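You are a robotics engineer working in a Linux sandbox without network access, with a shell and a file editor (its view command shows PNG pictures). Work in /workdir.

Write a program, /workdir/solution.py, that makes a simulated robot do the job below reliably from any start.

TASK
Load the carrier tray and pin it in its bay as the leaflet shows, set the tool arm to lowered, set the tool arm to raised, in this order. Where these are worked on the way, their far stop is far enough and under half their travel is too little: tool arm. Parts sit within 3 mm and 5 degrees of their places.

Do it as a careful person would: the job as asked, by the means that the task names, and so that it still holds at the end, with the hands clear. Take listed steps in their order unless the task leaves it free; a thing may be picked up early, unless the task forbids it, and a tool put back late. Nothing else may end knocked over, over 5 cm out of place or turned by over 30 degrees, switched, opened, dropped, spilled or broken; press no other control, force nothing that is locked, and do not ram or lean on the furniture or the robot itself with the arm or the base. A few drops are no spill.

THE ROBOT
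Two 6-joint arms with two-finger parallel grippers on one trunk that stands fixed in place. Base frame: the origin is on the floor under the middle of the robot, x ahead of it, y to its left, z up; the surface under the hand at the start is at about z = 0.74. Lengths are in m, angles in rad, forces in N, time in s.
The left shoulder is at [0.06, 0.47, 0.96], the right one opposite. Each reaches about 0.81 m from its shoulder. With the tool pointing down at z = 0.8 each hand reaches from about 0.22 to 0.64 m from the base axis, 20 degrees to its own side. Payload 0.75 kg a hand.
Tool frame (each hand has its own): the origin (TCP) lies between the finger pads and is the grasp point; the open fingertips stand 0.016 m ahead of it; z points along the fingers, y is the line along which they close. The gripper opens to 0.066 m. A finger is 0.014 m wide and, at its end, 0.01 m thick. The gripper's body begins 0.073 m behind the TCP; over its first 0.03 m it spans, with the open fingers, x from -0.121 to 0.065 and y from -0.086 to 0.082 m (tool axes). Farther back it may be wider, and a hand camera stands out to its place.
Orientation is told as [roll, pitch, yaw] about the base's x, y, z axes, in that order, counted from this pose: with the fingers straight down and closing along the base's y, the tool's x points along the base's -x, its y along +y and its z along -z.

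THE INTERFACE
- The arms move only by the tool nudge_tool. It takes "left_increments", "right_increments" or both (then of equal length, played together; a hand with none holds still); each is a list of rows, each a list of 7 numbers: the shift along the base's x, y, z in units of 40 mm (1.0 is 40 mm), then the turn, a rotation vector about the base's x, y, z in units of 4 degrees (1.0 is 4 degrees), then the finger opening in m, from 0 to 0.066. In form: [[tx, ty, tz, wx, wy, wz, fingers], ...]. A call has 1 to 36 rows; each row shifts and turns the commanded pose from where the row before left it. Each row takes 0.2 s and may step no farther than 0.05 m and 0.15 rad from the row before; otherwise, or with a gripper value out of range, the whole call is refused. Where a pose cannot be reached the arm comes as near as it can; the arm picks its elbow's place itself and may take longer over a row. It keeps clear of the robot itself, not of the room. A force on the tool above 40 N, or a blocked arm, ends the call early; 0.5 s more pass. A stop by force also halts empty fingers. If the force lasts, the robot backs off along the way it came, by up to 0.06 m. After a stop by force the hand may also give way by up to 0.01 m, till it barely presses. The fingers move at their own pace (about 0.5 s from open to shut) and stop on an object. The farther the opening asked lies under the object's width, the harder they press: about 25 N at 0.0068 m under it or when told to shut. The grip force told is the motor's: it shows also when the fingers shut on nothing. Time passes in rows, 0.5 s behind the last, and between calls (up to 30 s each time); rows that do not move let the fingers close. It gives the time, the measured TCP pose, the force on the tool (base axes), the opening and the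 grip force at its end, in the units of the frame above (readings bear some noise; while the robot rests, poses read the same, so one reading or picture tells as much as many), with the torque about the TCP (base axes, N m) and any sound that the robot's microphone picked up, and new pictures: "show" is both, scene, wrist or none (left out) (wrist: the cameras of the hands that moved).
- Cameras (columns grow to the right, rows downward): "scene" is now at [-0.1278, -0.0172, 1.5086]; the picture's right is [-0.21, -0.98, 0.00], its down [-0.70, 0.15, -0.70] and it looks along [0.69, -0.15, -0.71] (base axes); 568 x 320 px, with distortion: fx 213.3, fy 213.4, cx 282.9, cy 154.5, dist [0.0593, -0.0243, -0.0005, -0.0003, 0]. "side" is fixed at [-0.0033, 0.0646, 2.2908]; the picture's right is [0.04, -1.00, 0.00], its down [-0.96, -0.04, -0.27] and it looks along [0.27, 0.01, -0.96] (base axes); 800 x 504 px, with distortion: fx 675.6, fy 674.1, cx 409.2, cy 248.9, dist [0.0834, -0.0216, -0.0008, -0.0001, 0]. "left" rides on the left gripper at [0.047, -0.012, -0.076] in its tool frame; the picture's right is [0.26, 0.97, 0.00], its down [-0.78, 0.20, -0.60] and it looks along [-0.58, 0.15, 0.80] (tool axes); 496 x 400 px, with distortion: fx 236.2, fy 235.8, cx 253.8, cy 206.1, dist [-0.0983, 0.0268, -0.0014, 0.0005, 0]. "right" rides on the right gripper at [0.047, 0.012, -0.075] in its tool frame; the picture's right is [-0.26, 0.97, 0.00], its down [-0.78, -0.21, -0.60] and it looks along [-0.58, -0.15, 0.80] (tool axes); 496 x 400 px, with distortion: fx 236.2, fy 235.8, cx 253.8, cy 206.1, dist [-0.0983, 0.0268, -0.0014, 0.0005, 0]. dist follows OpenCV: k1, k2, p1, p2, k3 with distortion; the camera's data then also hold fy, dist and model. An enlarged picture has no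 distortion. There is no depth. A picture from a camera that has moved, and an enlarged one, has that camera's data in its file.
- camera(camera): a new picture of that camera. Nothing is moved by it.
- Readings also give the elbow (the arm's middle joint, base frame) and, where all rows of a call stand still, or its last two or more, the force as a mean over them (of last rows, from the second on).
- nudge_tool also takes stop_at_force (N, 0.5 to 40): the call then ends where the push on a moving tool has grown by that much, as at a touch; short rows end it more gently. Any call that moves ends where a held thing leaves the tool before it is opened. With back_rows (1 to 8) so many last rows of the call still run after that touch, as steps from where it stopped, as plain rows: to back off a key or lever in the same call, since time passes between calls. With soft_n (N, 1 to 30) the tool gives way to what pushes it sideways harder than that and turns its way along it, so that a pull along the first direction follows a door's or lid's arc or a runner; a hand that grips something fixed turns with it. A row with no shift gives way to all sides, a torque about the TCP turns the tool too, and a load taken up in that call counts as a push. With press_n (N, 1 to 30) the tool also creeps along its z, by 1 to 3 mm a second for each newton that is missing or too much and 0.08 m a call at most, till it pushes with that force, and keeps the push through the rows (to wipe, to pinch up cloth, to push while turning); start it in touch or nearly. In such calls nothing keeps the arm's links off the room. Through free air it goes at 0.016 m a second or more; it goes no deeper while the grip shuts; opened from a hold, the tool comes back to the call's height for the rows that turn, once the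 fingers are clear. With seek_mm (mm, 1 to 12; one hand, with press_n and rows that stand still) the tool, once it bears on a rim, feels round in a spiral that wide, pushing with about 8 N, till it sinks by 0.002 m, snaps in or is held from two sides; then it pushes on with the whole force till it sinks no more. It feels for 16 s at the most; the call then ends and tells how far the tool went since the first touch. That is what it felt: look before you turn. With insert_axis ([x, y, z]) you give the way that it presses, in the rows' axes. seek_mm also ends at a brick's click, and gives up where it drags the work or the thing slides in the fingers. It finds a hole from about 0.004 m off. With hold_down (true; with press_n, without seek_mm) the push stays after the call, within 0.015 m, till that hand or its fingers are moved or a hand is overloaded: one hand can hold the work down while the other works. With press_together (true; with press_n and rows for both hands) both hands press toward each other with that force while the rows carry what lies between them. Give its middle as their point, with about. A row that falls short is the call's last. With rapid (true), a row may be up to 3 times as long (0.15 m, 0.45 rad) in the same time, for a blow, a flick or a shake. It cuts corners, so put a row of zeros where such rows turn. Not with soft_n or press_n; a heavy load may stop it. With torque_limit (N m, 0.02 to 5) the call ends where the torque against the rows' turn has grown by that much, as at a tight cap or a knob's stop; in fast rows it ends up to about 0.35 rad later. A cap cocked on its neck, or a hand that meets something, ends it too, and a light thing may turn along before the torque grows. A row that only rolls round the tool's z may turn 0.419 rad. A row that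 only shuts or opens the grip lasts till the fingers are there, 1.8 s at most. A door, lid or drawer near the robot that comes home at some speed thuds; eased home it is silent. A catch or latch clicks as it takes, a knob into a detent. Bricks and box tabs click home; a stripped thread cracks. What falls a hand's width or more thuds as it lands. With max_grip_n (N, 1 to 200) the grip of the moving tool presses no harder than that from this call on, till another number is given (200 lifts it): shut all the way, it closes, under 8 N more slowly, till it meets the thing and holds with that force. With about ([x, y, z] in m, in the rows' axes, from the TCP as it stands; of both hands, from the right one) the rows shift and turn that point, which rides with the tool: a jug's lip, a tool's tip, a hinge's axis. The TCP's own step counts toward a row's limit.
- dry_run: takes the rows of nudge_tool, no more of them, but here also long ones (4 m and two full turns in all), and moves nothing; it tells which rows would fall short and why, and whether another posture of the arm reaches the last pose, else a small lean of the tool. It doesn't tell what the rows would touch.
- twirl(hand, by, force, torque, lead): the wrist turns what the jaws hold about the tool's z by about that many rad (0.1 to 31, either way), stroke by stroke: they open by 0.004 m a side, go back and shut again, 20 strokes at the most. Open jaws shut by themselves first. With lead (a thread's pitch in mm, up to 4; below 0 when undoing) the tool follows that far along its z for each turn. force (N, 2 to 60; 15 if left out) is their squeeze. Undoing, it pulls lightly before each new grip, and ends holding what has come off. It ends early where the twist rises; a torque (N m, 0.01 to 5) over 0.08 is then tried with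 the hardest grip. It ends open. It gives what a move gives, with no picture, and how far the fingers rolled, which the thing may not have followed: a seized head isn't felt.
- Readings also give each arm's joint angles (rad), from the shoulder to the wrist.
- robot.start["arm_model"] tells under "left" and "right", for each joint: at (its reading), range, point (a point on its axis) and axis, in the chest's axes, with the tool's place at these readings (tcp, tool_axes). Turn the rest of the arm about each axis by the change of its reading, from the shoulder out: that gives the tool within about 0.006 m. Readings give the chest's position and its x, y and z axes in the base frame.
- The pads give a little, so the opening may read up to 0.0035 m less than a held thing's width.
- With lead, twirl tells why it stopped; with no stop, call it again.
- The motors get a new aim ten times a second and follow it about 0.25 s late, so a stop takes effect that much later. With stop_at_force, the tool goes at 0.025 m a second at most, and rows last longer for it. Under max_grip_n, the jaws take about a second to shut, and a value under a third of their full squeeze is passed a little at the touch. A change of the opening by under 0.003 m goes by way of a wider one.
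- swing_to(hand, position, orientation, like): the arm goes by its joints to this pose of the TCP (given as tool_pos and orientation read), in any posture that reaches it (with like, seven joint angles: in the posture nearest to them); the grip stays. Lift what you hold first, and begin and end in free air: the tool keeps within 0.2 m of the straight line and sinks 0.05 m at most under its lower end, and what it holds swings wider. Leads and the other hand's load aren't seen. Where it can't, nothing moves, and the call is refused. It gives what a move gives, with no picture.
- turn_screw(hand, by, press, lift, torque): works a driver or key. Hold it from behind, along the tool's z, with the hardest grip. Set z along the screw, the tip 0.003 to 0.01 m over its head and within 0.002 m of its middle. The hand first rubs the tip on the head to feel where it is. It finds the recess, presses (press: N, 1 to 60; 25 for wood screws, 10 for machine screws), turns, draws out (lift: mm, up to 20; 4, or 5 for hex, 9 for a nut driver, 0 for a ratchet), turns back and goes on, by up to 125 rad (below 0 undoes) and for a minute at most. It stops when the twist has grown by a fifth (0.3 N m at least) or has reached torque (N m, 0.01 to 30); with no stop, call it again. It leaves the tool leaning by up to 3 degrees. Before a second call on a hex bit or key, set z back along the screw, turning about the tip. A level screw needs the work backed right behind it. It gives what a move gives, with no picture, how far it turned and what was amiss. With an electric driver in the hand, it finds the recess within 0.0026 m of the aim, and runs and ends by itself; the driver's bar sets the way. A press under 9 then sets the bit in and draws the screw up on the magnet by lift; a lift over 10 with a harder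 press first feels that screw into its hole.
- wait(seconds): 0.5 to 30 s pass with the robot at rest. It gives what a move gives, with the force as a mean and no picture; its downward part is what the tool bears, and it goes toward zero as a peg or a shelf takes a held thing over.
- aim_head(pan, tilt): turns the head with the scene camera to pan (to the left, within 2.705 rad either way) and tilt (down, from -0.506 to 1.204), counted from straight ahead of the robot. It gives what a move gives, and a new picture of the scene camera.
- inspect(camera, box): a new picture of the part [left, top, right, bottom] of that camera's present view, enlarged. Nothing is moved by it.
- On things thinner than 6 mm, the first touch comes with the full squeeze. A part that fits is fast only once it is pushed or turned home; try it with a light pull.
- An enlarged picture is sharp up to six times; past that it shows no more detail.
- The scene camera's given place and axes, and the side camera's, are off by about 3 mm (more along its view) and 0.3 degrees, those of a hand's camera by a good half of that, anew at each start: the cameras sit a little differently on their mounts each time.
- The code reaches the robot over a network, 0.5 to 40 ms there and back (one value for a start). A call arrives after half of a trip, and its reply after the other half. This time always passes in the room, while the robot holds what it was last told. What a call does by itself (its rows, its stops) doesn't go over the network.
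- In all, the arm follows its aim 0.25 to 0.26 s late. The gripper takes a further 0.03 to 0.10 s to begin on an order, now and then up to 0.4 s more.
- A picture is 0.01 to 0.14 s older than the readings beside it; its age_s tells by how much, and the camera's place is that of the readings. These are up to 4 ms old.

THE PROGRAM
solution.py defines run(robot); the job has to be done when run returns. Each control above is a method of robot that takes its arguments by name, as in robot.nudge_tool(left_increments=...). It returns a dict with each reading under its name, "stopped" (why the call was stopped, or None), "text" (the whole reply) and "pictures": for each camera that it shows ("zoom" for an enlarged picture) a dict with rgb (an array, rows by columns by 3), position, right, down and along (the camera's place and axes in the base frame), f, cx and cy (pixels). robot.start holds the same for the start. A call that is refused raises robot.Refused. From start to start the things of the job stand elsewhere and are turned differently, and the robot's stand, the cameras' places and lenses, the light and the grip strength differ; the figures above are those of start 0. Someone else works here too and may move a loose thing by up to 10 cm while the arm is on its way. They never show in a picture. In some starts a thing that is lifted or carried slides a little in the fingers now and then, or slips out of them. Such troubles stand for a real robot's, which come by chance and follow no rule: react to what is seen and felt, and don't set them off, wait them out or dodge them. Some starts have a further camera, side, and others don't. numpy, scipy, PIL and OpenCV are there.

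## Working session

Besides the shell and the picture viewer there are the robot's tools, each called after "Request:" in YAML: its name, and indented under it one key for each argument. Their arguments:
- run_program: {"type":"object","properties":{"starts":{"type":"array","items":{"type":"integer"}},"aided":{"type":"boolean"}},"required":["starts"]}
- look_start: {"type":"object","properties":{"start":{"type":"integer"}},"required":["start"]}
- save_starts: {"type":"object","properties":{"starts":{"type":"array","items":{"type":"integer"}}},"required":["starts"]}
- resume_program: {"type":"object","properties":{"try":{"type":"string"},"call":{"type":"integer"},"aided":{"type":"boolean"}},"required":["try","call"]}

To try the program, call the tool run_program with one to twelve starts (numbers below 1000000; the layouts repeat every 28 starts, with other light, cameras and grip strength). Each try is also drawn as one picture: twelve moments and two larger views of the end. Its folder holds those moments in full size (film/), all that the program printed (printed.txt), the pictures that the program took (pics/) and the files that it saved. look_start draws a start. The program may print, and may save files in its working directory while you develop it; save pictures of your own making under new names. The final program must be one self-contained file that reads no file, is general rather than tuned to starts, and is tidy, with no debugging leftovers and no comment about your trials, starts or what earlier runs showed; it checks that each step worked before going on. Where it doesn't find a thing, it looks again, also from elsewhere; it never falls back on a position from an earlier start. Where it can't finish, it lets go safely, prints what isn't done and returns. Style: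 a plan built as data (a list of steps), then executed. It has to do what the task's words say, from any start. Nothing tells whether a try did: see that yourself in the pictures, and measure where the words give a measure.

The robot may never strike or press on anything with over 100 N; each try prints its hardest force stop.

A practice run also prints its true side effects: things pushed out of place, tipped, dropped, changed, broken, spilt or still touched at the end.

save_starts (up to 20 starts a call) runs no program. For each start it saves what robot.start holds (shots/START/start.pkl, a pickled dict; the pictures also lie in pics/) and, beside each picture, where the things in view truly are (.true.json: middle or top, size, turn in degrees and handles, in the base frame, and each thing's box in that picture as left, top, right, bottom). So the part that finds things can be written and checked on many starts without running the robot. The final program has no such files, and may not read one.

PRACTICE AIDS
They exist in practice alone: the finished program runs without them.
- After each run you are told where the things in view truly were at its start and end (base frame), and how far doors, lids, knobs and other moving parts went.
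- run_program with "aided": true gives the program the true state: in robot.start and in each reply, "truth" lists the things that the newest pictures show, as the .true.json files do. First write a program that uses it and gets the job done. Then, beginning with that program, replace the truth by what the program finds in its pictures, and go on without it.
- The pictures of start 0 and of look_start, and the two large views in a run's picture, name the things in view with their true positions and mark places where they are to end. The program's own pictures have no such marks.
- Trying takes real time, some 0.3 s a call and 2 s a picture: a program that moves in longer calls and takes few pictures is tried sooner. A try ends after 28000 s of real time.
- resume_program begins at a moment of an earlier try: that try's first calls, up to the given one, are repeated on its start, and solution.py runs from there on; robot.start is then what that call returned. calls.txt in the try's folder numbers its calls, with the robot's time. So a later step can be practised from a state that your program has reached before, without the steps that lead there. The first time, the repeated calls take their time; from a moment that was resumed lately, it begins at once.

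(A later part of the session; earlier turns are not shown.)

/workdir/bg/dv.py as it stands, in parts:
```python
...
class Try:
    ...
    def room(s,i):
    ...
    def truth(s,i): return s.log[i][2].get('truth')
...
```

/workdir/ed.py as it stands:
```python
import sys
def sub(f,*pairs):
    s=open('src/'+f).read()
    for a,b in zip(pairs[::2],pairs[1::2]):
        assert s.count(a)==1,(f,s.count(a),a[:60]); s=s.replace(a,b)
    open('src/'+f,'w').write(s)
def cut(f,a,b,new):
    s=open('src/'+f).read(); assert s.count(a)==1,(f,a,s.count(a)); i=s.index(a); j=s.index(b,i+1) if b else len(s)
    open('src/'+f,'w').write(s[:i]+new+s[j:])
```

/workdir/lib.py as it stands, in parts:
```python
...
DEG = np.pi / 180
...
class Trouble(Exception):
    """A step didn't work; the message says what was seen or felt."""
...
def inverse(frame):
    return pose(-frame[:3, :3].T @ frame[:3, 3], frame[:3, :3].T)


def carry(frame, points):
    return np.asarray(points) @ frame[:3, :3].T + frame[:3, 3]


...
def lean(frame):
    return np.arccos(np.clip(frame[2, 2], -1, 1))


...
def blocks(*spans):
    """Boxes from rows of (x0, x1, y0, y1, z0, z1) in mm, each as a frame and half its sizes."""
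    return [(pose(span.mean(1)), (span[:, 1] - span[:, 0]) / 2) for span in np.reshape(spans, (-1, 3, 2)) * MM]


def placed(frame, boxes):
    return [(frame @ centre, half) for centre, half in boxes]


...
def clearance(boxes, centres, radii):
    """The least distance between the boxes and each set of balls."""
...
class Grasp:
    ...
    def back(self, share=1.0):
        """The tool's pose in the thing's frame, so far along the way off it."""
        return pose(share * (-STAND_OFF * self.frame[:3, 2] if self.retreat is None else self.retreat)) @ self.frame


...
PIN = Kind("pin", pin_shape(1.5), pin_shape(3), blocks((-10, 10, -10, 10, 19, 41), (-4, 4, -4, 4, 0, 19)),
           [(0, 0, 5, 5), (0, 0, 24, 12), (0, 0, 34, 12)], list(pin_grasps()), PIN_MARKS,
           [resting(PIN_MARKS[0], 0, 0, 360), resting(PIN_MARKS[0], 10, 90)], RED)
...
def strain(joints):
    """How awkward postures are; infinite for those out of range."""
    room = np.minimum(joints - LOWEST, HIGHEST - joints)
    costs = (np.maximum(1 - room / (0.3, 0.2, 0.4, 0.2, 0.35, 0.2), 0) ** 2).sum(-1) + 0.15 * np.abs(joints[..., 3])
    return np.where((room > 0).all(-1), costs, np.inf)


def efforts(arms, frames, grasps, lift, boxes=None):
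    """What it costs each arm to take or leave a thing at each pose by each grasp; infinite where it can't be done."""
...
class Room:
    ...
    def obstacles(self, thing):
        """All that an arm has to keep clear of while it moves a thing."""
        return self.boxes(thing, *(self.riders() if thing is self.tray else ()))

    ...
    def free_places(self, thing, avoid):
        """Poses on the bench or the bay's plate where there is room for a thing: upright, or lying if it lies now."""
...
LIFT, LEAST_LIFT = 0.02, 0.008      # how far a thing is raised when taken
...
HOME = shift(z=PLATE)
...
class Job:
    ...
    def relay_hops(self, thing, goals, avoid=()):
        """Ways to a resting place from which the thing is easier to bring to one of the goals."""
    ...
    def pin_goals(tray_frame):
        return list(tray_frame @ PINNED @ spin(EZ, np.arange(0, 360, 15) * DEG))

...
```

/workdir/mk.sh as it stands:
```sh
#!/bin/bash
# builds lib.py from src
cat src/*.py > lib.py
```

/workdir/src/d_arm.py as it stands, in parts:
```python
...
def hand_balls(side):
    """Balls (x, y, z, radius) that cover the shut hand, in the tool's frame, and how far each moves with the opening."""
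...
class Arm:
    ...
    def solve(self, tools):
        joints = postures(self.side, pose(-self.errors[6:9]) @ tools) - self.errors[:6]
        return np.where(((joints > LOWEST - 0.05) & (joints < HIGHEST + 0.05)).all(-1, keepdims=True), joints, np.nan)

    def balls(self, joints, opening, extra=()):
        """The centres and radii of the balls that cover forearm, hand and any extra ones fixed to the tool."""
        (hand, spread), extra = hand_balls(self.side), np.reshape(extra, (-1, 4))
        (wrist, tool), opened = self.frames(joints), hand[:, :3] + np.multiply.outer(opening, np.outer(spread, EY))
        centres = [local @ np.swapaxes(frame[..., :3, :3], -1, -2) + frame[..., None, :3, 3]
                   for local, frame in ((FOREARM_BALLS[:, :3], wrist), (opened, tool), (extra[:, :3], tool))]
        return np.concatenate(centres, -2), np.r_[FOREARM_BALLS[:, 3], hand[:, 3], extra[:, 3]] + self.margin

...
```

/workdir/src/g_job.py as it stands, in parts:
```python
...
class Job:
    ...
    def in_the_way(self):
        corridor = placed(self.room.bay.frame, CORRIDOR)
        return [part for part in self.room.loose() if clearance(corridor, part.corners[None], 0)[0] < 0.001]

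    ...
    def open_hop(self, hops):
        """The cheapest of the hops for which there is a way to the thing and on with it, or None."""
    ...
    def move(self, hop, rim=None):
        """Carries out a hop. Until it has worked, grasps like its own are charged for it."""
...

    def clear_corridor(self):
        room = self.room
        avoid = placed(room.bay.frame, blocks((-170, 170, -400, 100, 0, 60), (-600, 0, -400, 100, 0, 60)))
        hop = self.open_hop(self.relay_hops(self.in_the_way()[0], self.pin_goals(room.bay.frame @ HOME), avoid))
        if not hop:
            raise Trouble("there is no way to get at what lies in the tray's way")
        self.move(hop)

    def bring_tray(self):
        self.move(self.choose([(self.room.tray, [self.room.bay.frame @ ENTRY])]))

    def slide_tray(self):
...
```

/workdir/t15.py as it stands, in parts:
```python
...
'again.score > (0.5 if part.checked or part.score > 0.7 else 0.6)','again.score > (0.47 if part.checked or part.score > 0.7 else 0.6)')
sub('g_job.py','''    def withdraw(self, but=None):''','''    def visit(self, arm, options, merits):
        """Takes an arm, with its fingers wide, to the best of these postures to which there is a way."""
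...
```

```bash
cd /workdir; cat dv.py; cat t16.py; cat mock.py; cat hooks.py; cat devwrap.py
```

```text
from lib import *
import pickle
from mont import mont
np.set_printoptions(precision=2,suppress=True,linewidth=200)
def load(d): return pickle.load(open(f'runs/{d}/log.pkl','rb'))
def draw(view,items,s=2,crop=None,gamma=.8,text=''):
    im=(255*(view.rgb[...,::-1]/255.)**gamma).astype(np.uint8)
    im=cv2.resize(im,None,fx=s,fy=s,interpolation=cv2.INTER_CUBIC); allp=[]
    for it in items:
        shape,frame=it[:2]; col=it[2] if len(it)>2 else (0,255,0)
        _,px,n,k=view.outline(shape,frame); px=px*s+(s-1)/2; allp.append(px)
        for p in px: cv2.circle(im,tuple(np.int32(p*16)),14,col,-1,cv2.LINE_AA,4)
    if crop is not None and len(np.vstack(allp)):
        p=np.vstack(allp); a=np.maximum(p.min(0)-crop,0).astype(int); b=(p.max(0)+crop).astype(int); im=im[a[1]:b[1],a[0]:b[0]].copy()
    cv2.putText(im,text,(3,12),0,.45,(0,255,255),1)
    return im
def tpose(t,base=None):
    R=turn(EZ*t.get('yaw',0)*DEG); c=np.array(t['centre'])
    if t['name']=='carrier tray': return pose(c+R@[0,.057,-.018],R)
    if t['name']=='sample coil': return pose(np.r_[c[:2],t['foot_top_z'][0]],R)
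    if t['name']=='index pin': return pose(np.r_[c[:2],t['foot_top_z'][0]],R)
    if t['name']=='tool arm': return pose([c[0],c[1]+.021,.74],turn(-EZ*np.pi/2))
def rough(v,shape,T,rad=60,blur=2,yaws=(0,),step=2):
    best=(-9,None); g=np.mgrid[-rad:rad+1:step,-rad:rad+1:step].reshape(2,-1).T
    for y in yaws:
      for sc in (.9,1,1.1):
        F=T@spin(EZ,y*DEG); m=carry(F,shape.middle); F=pose((m-v.frame[:3,3])*(sc-1))@F
        _,px,n,k=v.outline(shape,F,False); a=v.agreement(px,n,k,g,blur); i=a.argmax()
        if a[i]>best[0]: best=(a[i],v.swung(F,shape.middle,v.project(carry(F,shape.middle))+g[i]))
    return best
LOOSE=[.03]*3+[.2]*3
def allpk(f):
    out=[]
    with open(f,'rb') as h:
        try:
            for _ in range(5000): out.append(pickle.load(h))
        except Exception: pass
    return out
KINDS={k.name:k for k in [*COILS.values(),PIN,TRAY,HEAD,BAY,RACK,LEAFLET]}
class Try:
    def __init__(s,d):
        import glob,os
        d=glob.glob(f'runs/*{d}')[0]; s.log=allpk(d+'/log.pk'); s.views={v['i']:v for v in allpk(d+'/views.pk')} if os.path.exists(d+'/views.pk') else {}
        s.start=dict(s.log[0][2]); s.start['pictures']={k:s.dec(p) for k,p in s.start['pictures'].items()}
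    def dec(s,p): return {**p,'rgb':cv2.imdecode(np.frombuffer(p['rgb'],np.uint8),1)}
    def pic(s,i): return s.dec(list(s.log[i][2]['pictures'].values())[0])
    def view(s,i):
        w=s.views[i]; return View(s.pic(i),w['frame'],[Solid(*x) for x in w['solids']])
    def room(s,i):
        w=s.views[i]; R=Room(s); R.surveys=1; R.head.errors=w['head']
        for n,f,sc,ch in w['things']:
            t=Thing(KINDS[n],f,sc,ch); a={'bay':'bay','rack':'rack','leaflet':'leaflet','tool arm':'tool_arm','tray':'tray'}.get(n)
            setattr(R,a,t) if a else R.parts.append(t)
        for a,d in zip(R.arms,w['arms']):
            a.joints,a.errors,a.gap,a.hold,a.margin=d['joints'],d['errors'],d['gap'],d['hold'],0; a.load=d['load'] and Thing(KINDS[d['load']],a.tool@a.hold)
        R.order=[(COILS[c],seat(k)) for k,c in enumerate((RED,DARK,BLUE,BLUE,RED,DARK))]
        return R
    def truth(s,i): return s.log[i][2].get('truth')
    def show(s,i,sc=1):
        R=s.room(i); v=s.view(i); it=[(t.kind.shape,t.frame) for t in R.things(())]+[(a.load.kind.shape,a.load.frame,(255,0,255)) for a in R.arms if a.load]
        return draw(v,it,sc,text=str(i))
from mock import *
np.set_printoptions(precision=0,suppress=True,linewidth=200)
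n=int(sys.argv[1]); rb,J=setup(n,np.random.default_rng(n)); R=J.room
allp=list(R.parts)
for p in allp:
    R.parts=[p]; G=p.kind.grasps; boxes=R.obstacles(p); res=[]
    for arm in J.arms:
        tools=p.frame@np.array([[g.back(s) for s in (0,.5,1,0)] for g in G]); tools[:,-1,2,3]+=LEAST_LIFT
        j=arm.solve(tools); ok=np.isfinite(strain(j).max(-1))&(np.ptp(j,axis=-2).max(-1)<.9)
        for k in np.flatnonzero(ok):
            c,r=arm.balls(j[k],G[k].opening); g=clearance(boxes,c,r).min(); res.append((g,arm,k,c,r))
    res.sort(key=lambda x:-x[0]); print(p.kind.name,carry(inverse(R.bay.frame),p.frame[:3,3])*1e3,round(heading(inverse(R.bay.frame)@p.frame)/DEG),round(lean(p.frame)/DEG),len(res),'best',round(res[0][0]*1e3,1))
    if res[0][0]<.005:
        for g,arm,k,c,r in res[:6]:
            gs=np.array([[clearance(boxes,c[s,b:b+1],r[b]) for b in range(len(r))] for s in range(4)]); s,b=np.unravel_index(gs.argmin(),gs.shape)
            print('   ',round(g*1e3,1),arm.name,G[k].width,round(180-lean(G[k].frame)/DEG),'stage',s,'ball',b,(hand_balls(arm.side)[0][b-6]*1e3),'in bay',carry(inverse(R.bay.frame),c[s,b])*1e3)
from dv import *
import lib,ld,sys,time,traceback
LAY=pickle.load(open('layouts.pkl','rb'))
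CUR=[None]
class Robot:
    class Refused(Exception): pass
    def __init__(s,n): s.start=ld.start(n); s.calls=0; s.rows=0; s.gap={'left':WIDE,'right':WIDE}; s.q={}; s.T={}
    def reply(s):
        s.calls+=1; r=dict(stopped=None)
        for h in s.q: r.update({f'{h}_joint angles':np.insert(s.q[h],2,0),f'{h}_tool_pos':s.T[h][:3,3],f'{h}_finger_gap':s.gap[h],f'{h}_wrist_force':[0,0,0]})
        return r
    def wait(s,seconds): return s.reply()
    def swing_to(s,hand,position,orientation,like):
        s.q[hand]=np.delete(like,2); s.T[hand]=links(1 if hand=='left' else -1,s.q[hand])[1]; return s.reply()
    def nudge_tool(s,**k):
        (name,rows),=k.items(); h=name.split('_')[0]; assert 1<=len(rows)<=36
        for r in rows:
            r=np.array(r); assert np.linalg.norm(r[:3])*.04<=.05 and np.linalg.norm(r[3:6])*4*DEG<=.15 and 0<=r[6]<=.066,r
            s.T[h]=pose(s.T[h][:3,3]+r[:3]*.04,turn(r[3:6]*4*DEG)@s.T[h][:3,:3]); s.rows+=1
        aim=s.T[h]; a=CUR[0].arms[h=='right']
        if a.load is CUR[0].room.tool_arm: z=(aim@a.hold)[2,3]; s.T[h]=shift(z=np.clip(z,BENCH-.08,BENCH)-z)@aim
        s.q[h]=postures(1 if h=='left' else -1,s.T[h]); s.gap[h]=rows[-1][6] or s.width; r=s.reply(); s.T[h]=aim; return r
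def setup(n,rng):
    flip=n//100; n%=100; L=LAY[n]; rb=Robot(n); J=Job(rb); R=J.room; T=L['things']
    B=tpose([t for t in T if t['name']=='tool arm'][0]); R.bay=Thing(BAY,B); R.rack=Thing(RACK,B@shift(.2605,-.16)); R.tool_arm=Thing(HEAD,B)
    R.tray=Thing(TRAY,levelled(tpose([t for t in T if t['name']=='carrier tray'][0]),BENCH)); R.leaflet=Thing(LEAFLET,L['leaflet']); R.surveys=1
    R.order=[(COILS[c],seat(k)) for k,c in enumerate((RED,DARK,BLUE,BLUE,RED,DARK))]; cols=list(rng.permutation([RED,DARK,BLUE]*2))
    for t in T:
        if t['name'] in('sample coil','index pin'):
            k=PIN if t['name']=='index pin' else COILS[cols.pop()]; F=tpose(t)
            if t['tilt']>30:
                Rm=spin(EZ,t['yaw']*DEG)@spin(EX,t['tilt']*DEG*(-1)**flip); F=pose(t['centre'])@Rm@shift(z=-.0205 if k is PIN else -.0335)
                if k is PIN and flip: F=F@spin(EZ,np.pi)
                F[2,3]+=max(0,R.on_surface(np.array([t['centre']]))[0,2]+(.01 if k is PIN else .0088)-carry(F,k.marks[0])[2])
            R.parts.append(Thing(k,F,.9,True))
    for a in R.arms: a.margin=0
    J.achieved|={'left','right'}
    return rb,J
Arm.lag=lambda s,j,sense: np.zeros(6)
class NoView:
    def among(s,x): return s
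    def fit(s,sh,f,*a): return Match(f,1,1,None)
Arm.look=lambda s,p=None: NoView()
def _sv(s,pan=0):
    l=inverse(s.bay.frame)@s.tray.frame
    if abs(l[0,3])<.01 and l[1,3]>0: s.move_tray(s.bay.frame@HOME)
Room.survey=_sv
Room.revise=lambda s,*a: None
Job.measure=lambda s,v,a,t,*k: t.frame
Head.aim=lambda s,p: None
Job.measure_tray=lambda s,v,a: None
Job.measure_hold=lambda s,v,a: True
def depth(s):
    a=[a for a in s.arms if a.load is s.room.tool_arm]
    d=float(np.clip(BENCH-(a[0].tool@a[0].hold)[2,3],0,.08)) if a else 0.
    s.room.tool_arm.frame=s.room.bay.frame@shift(z=-d); return d
Job.tool_arm_depth=depth
_take=Job.take
def take(s,hop):
    s.arms[0].robot.width=hop.grasp.width; OUT.append(f"{hop.thing.kind.name[:3]}{hop.arm.name[0].upper()}{'' if hop.final else '>'}{hop.cost:.0f}/{180-lean(hop.grasp.frame)/DEG:.0f}"); return _take(s,hop)
Job.take=take
_th=Job.take_handle
def th(s): s.arms[0].robot.width=.0136; a=_th(s); OUT.append(f'handle{a.name[0]} {180-lean(a.tool)/DEG:.0f}'); return a
Job.take_handle=th
_follow=Arm.follow
def follow(s,path,learn=True):
    J=CUR[0]
    if not np.isnan(path).any() and len(path)>6:
        near=[t for t in J.room.things(()) if t.kind in(*COILS.values(),PIN,TRAY,HEAD) and clearance(t.boxes,np.array([[s.frames(q)[1][:3,3]] for q in (path[0],path[-1])]),0).min()<.012]
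        near+=J.room.riders() if s.load is J.room.tray else []
        g=Router(s,J.room.boxes(*near),min(s.gap,s.opening or 1)).gaps(path).min(); MIN[0]=min(MIN[0],g)
    return _follow(s,path,learn)
Arm.follow=follow
if __name__=='__main__':
  for n in eval(sys.argv[1]):
    OUT=[]; MIN=[1]; rb,J=setup(n,np.random.default_rng(n)); CUR[0]=J; lib.Job=lambda r:J; t0=time.time()
    import io,contextlib; buf=io.StringIO()
    try:
        with contextlib.redirect_stdout(buf): lib.run(rb)
    except Exception: traceback.print_exc()
    print(n,f'{time.time()-t0:.0f}s calls {rb.calls} rows {rb.rows} gap {MIN[0]*1e3:.0f}',' '.join(OUT),*[l[:70] for l in dict.fromkeys(buf.getvalue().split('\n'))],flush=True)
class _Stop(Exception): pass
def _f(F): return f"[{F[0,3]*1e3:.1f} {F[1,3]*1e3:.1f} {F[2,3]*1e3:.1f}|{' '.join(f'{x:.1f}' for x in turn_of(F)/DEG)}]"
def _wrap(cls,name,after=None,before=None):
    g=getattr(cls,name)
    def w(*a,**k):
        if before: before(*a,**k)
        r=g(*a,**k)
        if after: after(r,*a,**k)
        return r
    setattr(cls,name,w)
_plan=plan; _TR=[]
def plan(job):
    globals()['JOB']=job
    steps=_plan(job)
    for st in steps:
        def act(st=st,g=st.act):
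            if STOP_AT and st.name.startswith(STOP_AT): raise _Stop
            say('STEP',st.name,st.patience)
            try: g()
            except Exception as e:
                say('TROUBLE',e); _TR.append(str(e))
                if _TR.count(str(e))>=3 or len(_TR)>7: print('DEV STOP',e); raise _Stop
                raise
        st.act=act
    return steps
def _parts(r,room,*a,**k): say('  parts',[(p.kind.name[:3],round(p.score,2),'c'*p.checked+'s'*p.snug,(p.middle*1e3).round().astype(int).tolist(),round(lean(p.frame)/DEG)) for p in room.parts])
_wrap(Room,'survey',_parts); _wrap(Room,'revise',_parts)
_wrap(Room,'find_tray',lambda r,room: say('  tray',_f(room.tray.frame),'in bay',_f(inverse(room.bay.frame)@room.tray.frame)))
_wrap(Room,'note',lambda r,room,eye,state,thing,m: say('  note',thing.kind.name,round(m.score,2),round(m.seen,2),'moved',_f(inverse(thing.frame)@m.frame)))
_wrap(Job,'calibrate',lambda r,job,arm: say('  errors',arm.errors*1e3,job.room.head.errors*1e3,'misfits',np.array([np.linalg.norm(s.misfit(s.eye.errors,s.thing.frame)) for s in job.room.sightings])))
_wrap(Job,'move',before=lambda job,h,rim=None: say('  hop',h.thing.kind.name,h.arm.name,'final' if h.final else 'relay',round(h.cost,1),'from',_f(h.thing.frame),'to',_f(h.goal),'lean',round(180-lean(h.grasp.frame)/DEG),'w',h.grasp.width,'gc',round(h.grasp.cost,2)))
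_wrap(Arm,'grip',lambda r,arm,*o: say('  grip',o[-1],'gap',round(arm.gap*1e3,1)))
_go=Arm.go
def _go2(arm,*stops,**k):
    _go(arm,*stops,**k); say('    go miss',(arm.tool[:3,3]-stops[-1][:3,3])*1e3,turn_of(arm.tool@inverse(stops[-1]))/DEG,'F',arm.force)
Arm.go=_go2
_fit=View.fit
def _fit2(v,shape,frame,*a,**k):
    m=_fit(v,shape,frame,*a,**k); globals()['_LAST']=(m,frame); return m
View.fit=_fit2
def _m(tag):
    m,f=_LAST; say('   ',tag,round(m.score,2),round(m.seen,2),'moved',_f(inverse(f)@m.frame))
_settle=View.settle
def _settle2(v,shape,frames,*a):
    m=_settle(v,shape,frames,*a); globals()['_LAST']=(m,frames[0]); return m
View.settle=_settle2
_wrap(Job,'measure',lambda r,job,v,arm,t,*a: _m('measure '+t.kind.name))
_fo=Arm.follow
def _fo2(arm,path,learn=True):
    _fo(arm,path,learn)
    if _sys._getframe(1).f_code.co_name=='approach': say('    approach miss',(arm.tool[:3,3]-arm.frames(path[-1])[1][:3,3])*1e3,'joints',(arm.joints-path[-1])*1e3)
Arm.follow=_fo2
_mt=Job.measure_tray
def _mt2(job,v,arm):
    f=job.room.tray.frame; _mt(job,v,arm); m=v.among(job.room.screens(job.room.tray)+([s.at(arm.tool@arm.hold) for s in arm.load.kind.shape.solids] if arm.load else [])).fit(TRAY.shape,job.room.tray.frame,(1e-5,)*6,(2,))
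    say('    tray',round(m.score,2),round(m.seen,2),'moved',_f(inverse(f)@job.room.tray.frame),*(('load in tray',_f(inverse(job.room.tray.frame)@arm.tool@arm.hold)) if arm.load else ()))
Job.measure_tray=_mt2
_mh=Job.measure_hold
def _mh2(job,v,arm):
    h=arm.hold; r=_mh(job,v,arm); m=v.among(job.room.screens(arm.load)).fit(arm.load.kind.shape,arm.tool@arm.hold,(1e-5,)*6,(2,))
    say('    hold',round(m.score,2),round(m.seen,2),'moved',_f(inverse(h)@arm.hold),'vs grasp',_f(arm.grasp.frame@arm.hold)); return r
Job.measure_hold=_mh2
_wrap(Job,'tool_arm_depth',lambda r,job: say('  depth',round(r*1e3,1)))
_VF=open('views.pk','wb')
def _dump(v,eye):
    room=JOB.room
    _pk.dump(dict(i=len(_LOG)-1,eye=eye,frame=v.frame,solids=[(s.points,s.planes) for s in v.solids],things=[(t.kind.name,t.frame,t.score,t.checked) for t in room.things(())],
        arms=[dict(tool=a.tool,gap=a.gap,load=a.load and a.load.kind.name,hold=a.hold,joints=a.joints,errors=a.errors) for a in room.arms],head=room.head.errors),_VF); _VF.flush()
_wrap(Arm,'look',lambda v,arm,*a: _dump(v,arm.name)); _wrap(Head,'view',lambda v,h,p: _dump(v,'scene'))

# ======== DEV
import pickle as _pk, time as _tm, traceback as _tb
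np.set_printoptions(precision=1,suppress=True,linewidth=200)
_LOG=[]; _T0=_tm.time(); _OUT=open('dev.txt','w')
def say(*a):
    print(f'[{len(_LOG)} {_tm.time()-_T0:.0f}s]',*a,file=_OUT,flush=True)
def _pack(r):
    r=dict(r); r.pop('text',None)
    r['pictures']={k:{**p,'rgb':cv2.imencode('.png',p['rgb'])[1].tobytes()} for k,p in (r.get('pictures') or {}).items()}
    return r
def _full(robot):
    st=dict(robot.start); st['pictures']=dict(st.get('pictures') or {})
    for n in ('left','right'):
        if n not in st['pictures']: st['pictures'][n]=robot.camera(camera=n)['pictures'][n]
    return st
class _Proxy:
    def __init__(s,robot): s.r=robot; s.start=_full(robot); s.Refused=robot.Refused; s.f=open('log.pk','wb'); s.put('start',{},s.start)
    def put(s,name,k,r): _LOG.append(name); _pk.dump((name,k,_pack(r) if isinstance(r,dict) else r),s.f); s.f.flush()
    def __getattr__(s,name):
        def call(**k):
            try: r=getattr(s.r,name)(**k)
            except s.Refused as e: s.put(name,k,str(e)); raise
            s.put(name,k,r)
            if r.get('stopped'): say('STOPPED',r['stopped'])
            t=r.get('text','')
            for w in ('thud','click','crack','sound','heard'):
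                if w in t: say('SOUND',[l for l in t.split('\n') if w in l][:1]); break
            return r
        return call
exec(_HOOKS)
_run=run
def run(robot):
    try: _run(_Proxy(robot))
    except _Stop: pass
    except Exception: say(_tb.format_exc()); print(_tb.format_exc()[-600:])
    say('END'); print('calls',len(_LOG),'real',round(_tm.time()-_T0),'cpu',round(_tm.process_time()))
```

```bash
cd /workdir; cat > t60.py <<'E'
from dv import *
import time
T=Try('028_start120'); print(sorted(T.views)[-12:])
i=sorted(T.views)[-1]; R=T.room(i)
J=Job.__new__(Job); J.room=R; J.arms=R.arms; J.achieved=set(); J.blame=Counter()
pin=[p for p in R.parts if p.kind is PIN][0]
print(pin.frame, inverse(R.bay.frame)@pin.frame)
print([t for t in T.truth(0) if t['name']=='index pin'])
G=PIN.grasps; boxes=R.obstacles(pin)
take=efforts(R.arms,[pin.frame],G,LEAST_LIFT,boxes); print(np.isfinite(take).sum((1,2)), np.isfinite(efforts(R.arms,[pin.frame],G,LEAST_LIFT)).sum((1,2)))
res=[]
for arm in R.arms:
    tools=pin.frame@np.array([[g.back(s) for s in (0,.5,1,0)] for g in G]); tools[:,-1,2,3]+=LEAST_LIFT
    j=arm.solve(tools); ok=np.isfinite(strain(j).max(-1))&(np.ptp(j,axis=-2).max(-1)<.9)
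    for k in np.flatnonzero(ok):
        c,r=arm.balls(j[k],G[k].opening); g=clearance(boxes,c,r).min(); res.append((g,arm,k,c,r))
res.sort(key=lambda x:-x[0])
for g,arm,k,c,r in res[:12]:
    gs=np.array([[clearance(boxes,c[s,b:b+1],r[b]) for b in range(len(r))] for s in range(4)]); s,b=np.unravel_index(gs.argmin(),gs.shape)
    print('   ',round(g*1e3,1),arm.name,G[k].width,G[k].opening,round(180-lean(G[k].frame)/DEG),'stage',s,'ball',b,(hand_balls(arm.side)[0][b-6]*1e3),'in bay',carry(inverse(R.bay.frame),c[s,b])*1e3,r[b])
avoid = placed(R.bay.frame, blocks((-170, 170, -400, 100, 0, 60), (-600, 0, -400, 100, 0, 60)))
t=time.time(); print(len(R.free_places(pin,avoid)),len(R.free_places(pin,())))
h=J.relay_hops(pin,J.pin_goals(R.bay.frame@HOME),avoid); print(len(h),time.time()-t)
for x in sorted(h,key=lambda h:h.cost)[:10]: print(x.cost,x.arm.name,x.grasp.width,round(180-lean(x.grasp.frame)/DEG),carry(inverse(R.bay.frame),x.goal[:3,3])*1e3,lean(x.goal)/DEG)
h=J.relay_hops(pin,J.pin_goals(R.bay.frame@HOME),avoid[:1]); print(len(h),time.time()-t)
for x in sorted(h,key=lambda h:h.cost)[:10]: print(x.cost,x.arm.name,x.grasp.width,round(180-lean(x.grasp.frame)/DEG),carry(inverse(R.bay.frame),x.goal[:3,3])*1e3,lean(x.goal)/DEG)
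E
OMP_NUM_THREADS=2 timeout 200 python3 t60.py; cat src/d_arm.py
```

```text
[298, 299, 300, 301, 302, 303, 304, 305, 306, 307, 308, 309]
[[ 1.   -0.    0.09  0.4 ]
 [ 0.09 -0.   -1.    0.13]
 [ 0.    1.   -0.    0.76]
 [ 0.    0.    0.    1.  ]] [[-0.09  0.    1.   -0.13]
 [ 1.   -0.    0.09 -0.11]
 [ 0.    1.   -0.    0.02]
 [ 0.    0.    0.    1.  ]]
[{'name': 'index pin', 'centre': [0.405, 0.108, 0.76], 'size': [0.02, 0.02, 0.041], 'yaw': -178.0, 'tilt': 90, 'foot_top_z': [0.748, 0.772]}]
[6 0] [18 18]
    5.8 left 0.0078 0.02 90 stage 0 ball 9 [-2.  -4.5 11.5  4.5] in bay [-117.28 -119.11   20.34] 0.0045000000000000005
    5.8 left 0.0078 0.02 90 stage 0 ball 6 [ 2.   4.5 11.5  4.5] in bay [-117.28 -119.11   20.34] 0.0045000000000000005
    5.4 left 0.0078 0.02 110 stage 0 ball 7 [ 2.  -4.5 11.5  4.5] in bay [-121.31 -119.48   19.63] 0.0045000000000000005
    5.4 left 0.0078 0.02 110 stage 0 ball 8 [-2.   4.5 11.5  4.5] in bay [-121.31 -119.48   19.63] 0.0045000000000000005
    1.2 left 0.02 0.029 110 stage 0 ball 6 [ 2.   4.5 11.5  4.5] in bay [-99.81 -83.87  20.6 ] 0.0045000000000000005
    1.2 left 0.02 0.029 110 stage 0 ball 9 [-2.  -4.5 11.5  4.5] in bay [-99.81 -83.87  20.6 ] 0.0045000000000000005
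    -2.1 right 0.02 0.029 45 stage 2 ball 57 [  16.   71. -104.   14.] in bay [  7.7  -21.96 152.86] 0.014
    -2.1 right 0.02 0.029 45 stage 2 ball 31 [ -16.  -71. -104.   14.] in bay [  7.7  -21.96 152.86] 0.014
    -2.5 right 0.02 0.029 55 stage 2 ball 56 [ 16.  71. -87.  14.] in bay [-26.66 -25.11 156.07] 0.014
    -2.5 right 0.02 0.029 55 stage 2 ball 30 [-16. -71. -87.  14.] in bay [-26.66 -25.11 156.07] 0.014
    -2.8 left 0.02 0.029 90 stage 2 ball 43 [ -16.   71. -104.   14.] in bay [-86.2  -30.6  191.93] 0.014
    -2.8 left 0.02 0.029 90 stage 2 ball 45 [  16.  -71. -104.   14.] in bay [-86.2  -30.6  191.93] 0.014
886 2478
0 3.2572522163391113
111 6.733293294906616
12.800104486535542 left 0.02 110 [-215.5  -103.15   10.  ] 89.99999999999999
12.800104486535542 left 0.02 110 [-215.5  -103.15   10.  ] 89.99999999999999
12.91765834820511 left 0.02 110 [-449.  -50.   10.] 89.99999999999999
12.919549816199353 left 0.02 110 [-449.  -10.   10.] 89.99999999999999
12.929179580806228 left 0.02 110 [-449. -130.   10.] 89.99999999999999
12.929500751800049 left 0.02 110 [-409. -210.   10.] 89.99999999999999
12.929500751800049 left 0.02 110 [-409. -210.   10.] 89.99999999999999
12.943373373523695 left 0.02 110 [-449. -170.   10.] 89.99999999999999
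12.943373373523695 left 0.02 110 [-449. -170.   10.] 89.99999999999999
12.978809077333345 left 0.02 110 [-453.15 -114.5    10.  ] 89.99999999999999


# ---------------------------------------------------------------- the arms

SHOULDER = np.array([0.06, 0.47, 0.96])
UPPER_ARM, CROOK, FOREARM, HAND = 0.30594, 0.1962, 0.3, 0.1997
LOWEST = np.array([-2.0, -1.5, 0.55, -2.97, 0.25, -2.97])       # joint ranges, short of stops and singular postures
HIGHEST = np.array([2.0, 1.15, 3.0, 2.97, 2.12, 2.97])
LEVERS = np.array([0.6, 0.6, 0.4, 0.25, 0.25, 0.13])            # how far each joint moves the hand, m per rad
POINTING_DOWN = np.diag([-1.0, 1.0, -1.0])
WIDE, SHUT = 0.066, 0.0008      # the fingers' widest gap, and the gap under which they hold nothing
GRIP_TOLERANCE = 0.0045         # between a thing's width and the fingers' gap
JOINT_SLOP = 0.0007


def links(side, joints):
    """The forearm's frame at the wrist and the tool's frame, for any number of postures. side is 1 on the left."""
    waist, shoulder, elbow, twist, pitch, roll = np.moveaxis(joints, -1, 0)
    base = pose(SHOULDER * (1, side, 1)) @ spin(EZ, -side * waist)
    wrist = base @ spin(EY, shoulder + CROOK) @ shift(z=UPPER_ARM) @ spin(EY, elbow - CROOK) @ shift(z=FOREARM)
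    return wrist, wrist @ spin(EZ, -side * twist) @ spin(EY, pitch) @ spin(EZ, -side * roll) @ shift(z=HAND)


def postures(side, tools):
    """The joint angles for tool frames, with the elbow up; NaN where the wrist is out of reach."""
    x, y, z = np.moveaxis(tools[..., :3, 3] - HAND * tools[..., :3, 2] - SHOULDER * (1, side, 1), -1, 0)
    out, waist = np.hypot(x, y), np.arctan2(y, x)
    cosine = (UPPER_ARM ** 2 + out ** 2 + z ** 2 - FOREARM ** 2) / (2 * UPPER_ARM * np.hypot(out, z))
    upper = np.arctan2(out, z) - np.arccos(cosine.clip(-1, 1))
    fore = np.arctan2(out - UPPER_ARM * np.sin(upper), z - UPPER_ARM * np.cos(upper)) % (2 * np.pi)
    rest = spin(EY, -fore) @ spin(EZ, -waist) @ tools
    joints = np.stack([-side * waist, upper - CROOK, fore - upper + CROOK,
                       -side * np.arctan2(rest[..., 1, 2], rest[..., 0, 2]), np.arccos(rest[..., 2, 2].clip(-1, 1)),
                       -side * np.arctan2(rest[..., 2, 1], -rest[..., 2, 0])], -1)
    return np.where(cosine[..., None] < 1, joints, np.nan)


@cache
def hand_balls(side):
    """Balls (x, y, z, radius) that cover the shut hand, in the tool's frame, and how far each moves with the opening."""
    finger = [(2, 11.5, 4.5), (4, 2, 5.5), (7, -8, 6.5), (9, -20, 8.5), (12, -33, 11), (14, -48, 13)]
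    fingers = [(a * x, b * radius, z, radius) for x, z, radius in finger for a in (1, -1) for b in (1, -1)]
    rail = [(x, y, z, 14) for x in (-16, 16) for y in np.linspace(-71, 71, 7) for z in (-87, -104)]
    cameras = [(52, -14 * side, -81, 14), (32, -10 * side, -85, 9), (-33, 0, -93, 13), (-55, 0, -124, 20), (-86, 0, -117, 24)]
    cameras += [(x, y, z, 9) for x, z in ((-101, -95), (-112, -112)) for y in (-14, 14)]
    wrist = [(-12, 0, -115, 32), (0, 0, -152, 35), (0, 0, -178, 35), (0, 0, -204, 37)]
    balls = np.array(fingers + rail + cameras + wrist) * MM
    return balls, np.sign(balls[:, 1]) / 2 * (np.arange(len(balls)) < len(fingers))


FOREARM_BALLS = np.array([(0, 0, -40, 40), (0, 0, -75, 40), *((0, 0, -back, 45) for back in (120, 170, 220, 280))]) * MM


class Arm:
    """One arm. Its frames are true ones: they allow for the errors of its readings as far as these are known."""

    def __init__(self, robot, name):
        self.robot, self.name, self.side = robot, name, 1 if name == "left" else -1
        self.errors = np.zeros(15)          # of the joint readings, of the shoulder's place and of the camera's mount
        self.margin = 0.04                  # how far the hand may be from where it is reckoned to be
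        self.sag, self.drag = np.zeros(6), np.zeros(6)      # learnt additions to the way each joint trails its aim
        self.aim, self.opening = None, WIDE
        self.load = self.grasp = None       # the thing in the fingers and how it was taken
        self.hold = None                    # its pose in the tool's frame
        self.read(robot.start)
        self.lens = robot.start["pictures"][name]
        self.mount = inverse(links(self.side, self.joints)[1]) @ frame_of(self.lens)
        self.parked = postures(self.side, pose((0.22, 0.62 * self.side, 1.12), POINTING_DOWN))

    def read(self, reply):
        joints = np.delete(reply[f"{self.name}_joint angles"], 2)
        places = links(self.side, joints + 1e-4 * np.vstack([np.zeros(6), np.eye(6)]))[1][:, :3, 3]
        self.joints = joints + np.linalg.pinv((places[1:] - places[0]).T / 1e-4) @ (reply[f"{self.name}_tool_pos"] - places[0])
        self.gap, self.force = reply[f"{self.name}_finger_gap"], np.array(reply[f"{self.name}_wrist_force"])

    def frames(self, joints, errors=None):
        errors = self.errors if errors is None else errors
        return [pose(errors[6:9]) @ frame for frame in links(self.side, joints + errors[:6])]

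    def camera(self, joints, errors):
        return self.frames(joints, errors)[1] @ self.mount @ motion(errors[9:])

    @property
    def tool(self):
        return self.frames(self.joints)[1]

    @property
    def grip_axes(self):
        return level_axes(self.tool[:3, 1])

    @property
    def gripping(self):
        return self.gap > SHUT and abs(self.gap - self.grasp.width) < GRIP_TOLERANCE

    def solve(self, tools):
        joints = postures(self.side, pose(-self.errors[6:9]) @ tools) - self.errors[:6]
        return np.where(((joints > LOWEST - 0.05) & (joints < HIGHEST + 0.05)).all(-1, keepdims=True), joints, np.nan)

    def balls(self, joints, opening, extra=()):
        """The centres and radii of the balls that cover forearm, hand and any extra ones fixed to the tool."""
        (hand, spread), extra = hand_balls(self.side), np.reshape(extra, (-1, 4))
        (wrist, tool), opened = self.frames(joints), hand[:, :3] + np.multiply.outer(opening, np.outer(spread, EY))
        centres = [local @ np.swapaxes(frame[..., :3, :3], -1, -2) + frame[..., None, :3, 3]
                   for local, frame in ((FOREARM_BALLS[:, :3], wrist), (opened, tool), (extra[:, :3], tool))]
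        return np.concatenate(centres, -2), np.r_[FOREARM_BALLS[:, 3], hand[:, 3], extra[:, 3]] + self.margin

    def look(self, points=None):
        """A picture of the hand's camera, enlarged round these points if there are any."""
        half = max(self.gap / MM / 2 - 0.5, 0)
        finger = np.array([(a * x, half + y, z) for x, thick, z in ((7, 11, 17), (30, 23, -50), (30, 23, -73))
                           for a in (1, -1) for y in (0, thick)]) * MM
        fingers = [Solid(finger * (1, side, 1)).at(self.tool) for side in (1, -1)]
        camera = self.camera(self.joints, self.errors)
        if points is None:
            return View(self.robot.camera(camera=self.name)["pictures"][self.name], camera, fingers)
        picture = self.robot.inspect(camera=self.name, box=View(self.lens, camera).box_round(points, 160))["pictures"]["zoom"]
        aside = inverse(self.camera(self.joints, np.zeros(15))) @ frame_of(picture)
        return View(picture, camera @ pose(rotation=aside[:3, :3]), fingers)

    def lag(self, joints, sense):
        """How far a joint's aim has to lie from it against weight and friction, while it moves in this sense."""
        out = np.sin(joints[1] + CROOK)
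        sag = np.array([0, -0.0134 - 0.017 * out, -0.007, 0, 0.002, 0]) + self.sag
        drag = np.array([0.0025, 0.0145 + 0.009 * out, 0.01, 0.0035, 0.004, 0.004]) + self.drag
        return sag + sense * drag.clip(0.0005, 0.04)

    def swing(self, joints):
        """Goes by the joints to a posture. After that the commanded pose is known."""
        joints = joints + self.lag(joints, 0)
        aim = links(self.side, joints)[1]
        orientation = Rotation.from_matrix(aim[:3, :3] @ POINTING_DOWN).as_euler("xyz")
        self.aim = None
        self.heed(self.robot.swing_to(hand=self.name, position=aim[:3, 3].tolist(), orientation=orientation.tolist(),
                                      like=np.insert(joints, 2, 0).tolist()))
        self.aim = aim

    def heed(self, reply):
        self.read(reply)
        if reply["stopped"]:
            self.aim = None
            raise Trouble(f"the {self.name} arm was stopped: {reply['stopped']}")

    def send(self, rows):
        for first in range(0, len(rows), 36):
            self.heed(self.robot.nudge_tool(**{f"{self.name}_increments": rows[first:first + 36]}))

    def follow(self, path, learn=True):
        """Runs through postures, one a row, with each joint aimed ahead by its lag, and learns from the miss."""
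        if np.isnan(path).any():
            raise Trouble(f"the {self.name} arm can't reach there")
        if self.aim is None:
            self.swing(self.joints)
        rows, trailing, aims = [], self.joints, []
        for joints in path:
            trailing = trailing.clip(joints - JOINT_SLOP, joints + JOINT_SLOP)
            sense = (joints - trailing) / JOINT_SLOP
            aims.append(joints + self.lag(joints, sense))
        aims = [self.aim, *links(self.side, np.array(aims))[1]]
        for before, after in zip(aims, aims[1:]):
            move, twist = after[:3, 3] - before[:3, 3], turn_of(after @ inverse(before))
            parts = int(max(np.linalg.norm(move) / 0.049, np.linalg.norm(twist) / 0.147)) + 1
            rows += [[*(move / 0.04 / parts).tolist(), *(twist / (4 * DEG) / parts).tolist(), self.opening]] * parts
        self.aim = None
        self.send(rows + [[0] * 6 + [self.opening]])
        self.aim = aims[-1]
        miss = learn * (path[-1] - self.joints).clip(-0.03, 0.03)
        self.sag, self.drag = self.sag + 0.35 * miss, self.drag + 0.2 * sense * miss

    def line(self, stops, pace):
        """The postures along straight lines from the tool's present pose through these, so far apart."""
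        path, start = [], self.tool
        for stop in stops:
            distance, angle = apart(start, stop)
            count = int((distance + 0.1 * angle) / pace) + 1
            path += [between(start, stop, (k + 1) / count) for k in range(count)]
            start = stop
        path = self.solve(np.array(path))
        if not np.abs(np.diff(np.vstack([self.joints, path]), axis=0)).max() < 1:
            raise Trouble(f"the {self.name} arm can't go straight there")
        return path

    def go(self, *stops, pace=0.008, learn=True):
        """Goes straight through tool poses."""
        self.follow(self.line(stops, pace), learn)

    def approach(self, goal, way, points, within):
        """Comes to a pose along a short way, with every joint moving steadily in one sense so that friction
        holds it back alike each time, till these points of the tool lie within so much of their places."""
        start, end = self.line([pose(-way) @ goal], 1)[-1], self.line([goal], 1)[-1]
        start = start - np.where(end > start, 0.003, -0.003)
        for _ in range(3):
            misses = carry(self.tool, points) - carry(goal, points)
            misses -= 0.6 * np.outer(misses @ unit(way), unit(way))
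            if np.linalg.norm(misses, axis=1).max() > within:
                count = int(np.linalg.norm((start - self.joints) * LEVERS) / 0.006) + 2
                self.follow(np.vstack([np.linspace(self.joints, start, count)[1:], np.linspace(start, end, 4)]))

    def relax(self):
        """Aims the joints at where they are, so that the hand neither presses nor springs on when it opens."""
        self.follow(self.joints[None], learn=False)

    def grip(self, *openings):
        self.opening = openings[-1]
        self.send([[0] * 6 + [opening] for opening in openings + openings[-1:]])

    def release(self, opening):
        """Eases the squeeze before the fingers part, lest they flick a light thing over."""
        eased = max(self.gap - 0.001, 0.0032)
        self.grip(*[eased] * 3, *[min(eased + 0.004, WIDE)] * 3, opening, opening)


class Head:
    """The scene camera."""

    def __init__(self, robot):
        self.robot, self.errors = robot, np.zeros(6)
        self.told = self.overview = None

    def camera(self, told, errors):
        return pose(told[:3, 3] + errors[:3], turn(errors[3:]) @ told[:3, :3])

    def view(self, picture):
        self.told = frame_of(picture)
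        return View(picture, self.camera(self.told, self.errors))

    def aim(self, pan):
        self.overview = self.view(self.robot.aim_head(pan=pan, tilt=0.9)["pictures"]["scene"])

    def look(self, points):
        return self.view(self.robot.inspect(camera="scene", box=self.overview.box_round(points, 96))["pictures"]["zoom"])
```

```bash
cd /workdir; ls runs/028_start120; ls runs/028_start120/film; ls runs | tail -10
```

```text
calls.txt
dev.txt
film
film.png
log.pk
pics
printed.txt
solution.py
views.pk
00_0s.png
01_12s.png
02_69s.png
03_101s.png
04_144s.png
05_218s.png
06_285s.png
07_421s.png
08_523s.png
09_659s.png
10_868s.png
11_879s.png
027_start74
027_start83
028_start111
028_start112
028_start113
028_start116
028_start117
028_start118
028_start120
028_start121
```

```bash
cd /workdir; python3 - <<'E'
from ed import *
cut('g_job.py','    def clear_corridor(self):','    def bring_tray(self):','''    def clear_corridor(self):
        """Moves a part from before the bay, if it can be done to the side from which the tray doesn't come."""
        bay, part = self.room.bay.frame, self.in_the_way()[0]
        avoid = placed(bay, blocks((-170, 170, -400, 100, 0, 60), (-600, 0, -400, 100, 0, 60)))
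        for count in (2, 1):
            hop = self.open_hop(self.relay_hops(part, self.pin_goals(bay @ HOME), avoid[:count]))
            if hop:
                return self.move(hop)
        raise Trouble(f"there is no way to get the {part.kind.name} out of the tray's way")

''')
E
./mk.sh; grep -n "TROUBLE" runs/028*/dev.txt; grep -n -A40 "STEP lower the tool" runs/028_start111/dev.txt | cut -c1-170
```

```text
runs/028_start111/dev.txt:338:[387 1142s] TROUBLE the tool arm doesn't come to its stop; it is 4 mm down
runs/028_start116/dev.txt:225:[258 887s] TROUBLE the black coil doesn't sit right
runs/028_start120/dev.txt:259:[297 1039s] TROUBLE there is no way to get at what lies in the tray's way
runs/028_start120/dev.txt:265:[304 1060s] TROUBLE there is no way to get at what lies in the tray's way
runs/028_start120/dev.txt:271:[310 1078s] TROUBLE there is no way to get at what lies in the tray's way
runs/028_start121/dev.txt:273:[316 1015s] TROUBLE the left arm was stopped: stopped in row 9 (left hand): the held thing left the tool; the commanded pose is now the measured one
runs/028_start121/dev.txt:371:[426 1225s] TROUBLE the pin doesn't sit right
322:[371 1112s] STEP lower the tool arm 4
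323-[372 1115s]   depth 4.3
324-[376 1122s]     go miss [-0.3  0.6 -0.9] [-0.4 -0.1 -0.3] F [-11.1  -6.2   2.4]
325-[377 1122s]   grip 0.0 gap 13.8
326-[378 1124s]     go miss [ 0.5 -0.1  5.1] [ 0.2 -0.5  0.1] F [-18.6 -10.2   8.8]
327-[379 1126s] SOUND ['heard: thud']
328-[379 1126s]     go miss [ 0.9 -0.   8.3] [ 0.1 -0.6  0.5] F [-21.  -13.4  12. ]
329-[380 1128s]     go miss [ 1.   0.1 13.3] [ 0.9 -0.8  0.2] F [-13.3 -10.5  15.2]
330-[381 1131s]   depth 84.6
331-[381 1131s] STEP raise the tool arm 4
332-[382 1133s]     go miss [ -0.3  -0.2 -13.5] [-1.5 -0.1  0.1] F [ 2.7  2.4 -4.8]
333-[383 1135s]     go miss [ -0.3  -0.  -13.1] [-1.3  0.   0.5] F [ 0.4  0.6 -4.9]
334-[384 1136s]     go miss [ -0.5  -0.  -14.4] [-1.2  0.1  0.5] F [ 9.   4.2 -4. ]
335-[385 1138s]     go miss [ -0.1   0.2 -15.7] [-1.2 -0.   0.2] F [ 6.6  2.3 -5.2]
336-[386 1140s]     go miss [ -0.5  -0.  -18.4] [-2.   0.1  0.8] F [ -6.3   0.  -10.2]
337-[387 1142s]   depth 3.8
338-[387 1142s] TROUBLE the tool arm doesn't come to its stop; it is 4 mm down
339-[390 1145s]   grip 0.036 gap 36.1
340-[391 1145s]     go miss [ 0.4  0.1 -2.1] [-0.9 -0.3  0.4] F [13.9  4.  -3.4]
341-[391 1145s] STEP survey the bench 6
342-[394 1153s]   tray [554.9 46.1 750.0|-0.0 -0.0 -90.3] in bay [1.1 -1.6 10.0|0.0 0.0 -0.2]
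343-[397 1156s]   parts [('blu', 0.79, 'cs', [533, 99, 792], 0), ('red', 0.8, 'cs', [533, 38, 792], 0), ('bla', 0.88, 'cs', [577, 38, 792], 0), ('red', 0.83, 'cs', [577, 
344-[398 1158s]   depth 4.4
345-[398 1158s] STEP raise the tool arm 3
346-[399 1161s]   depth 4.4
347-[403 1167s]     go miss [0.7 0.7 0.2] [-0.1 -0.1 -0.1] F [-12.3  -4.    2.4]
348-[404 1168s]   grip 0.0 gap 13.7
349-[405 1169s]     go miss [ 0.1 -0.   3.9] [ 0.1 -0.3  0. ] F [-4.6 -2.5  4.8]
350-[406 1169s]     go miss [-0.3 -0.1 -5.9] [-0.6 -0.3  0.3] F [-2.4  0.5 -7.9]
351-[407 1171s]     go miss [ -0.5   0.1 -10.3] [-0.9 -0.2  0.4] F [ -0.6   1.7 -10.5]
352-[408 1173s]   depth 5.3
353-[408 1173s] STEP withdraw and check 2
354-[410 1175s]   grip 0.036 gap 35.9
355-[411 1176s]     go miss [ 2.7 -1.5 -0.9] [-0.4 -0.5 -0.7] F [12.1  3.8 -3.9]
356-[415 1184s]   tray [554.9 46.1 750.0|-0.0 -0.0 -90.3] in bay [1.1 -1.6 10.0|0.0 0.0 -0.2]
357-[418 1187s]   parts [('blu', 0.79, 'cs', [533, 99, 792], 0), ('red', 0.8, 'cs', [533, 38, 792], 0), ('bla', 0.88, 'cs', [577, 38, 792], 0), ('red', 0.83, 'cs', [577, 
358-[419 1188s]   depth 5.2
359-[420 1190s]   depth 5.3
360-[420 1190s] END
```

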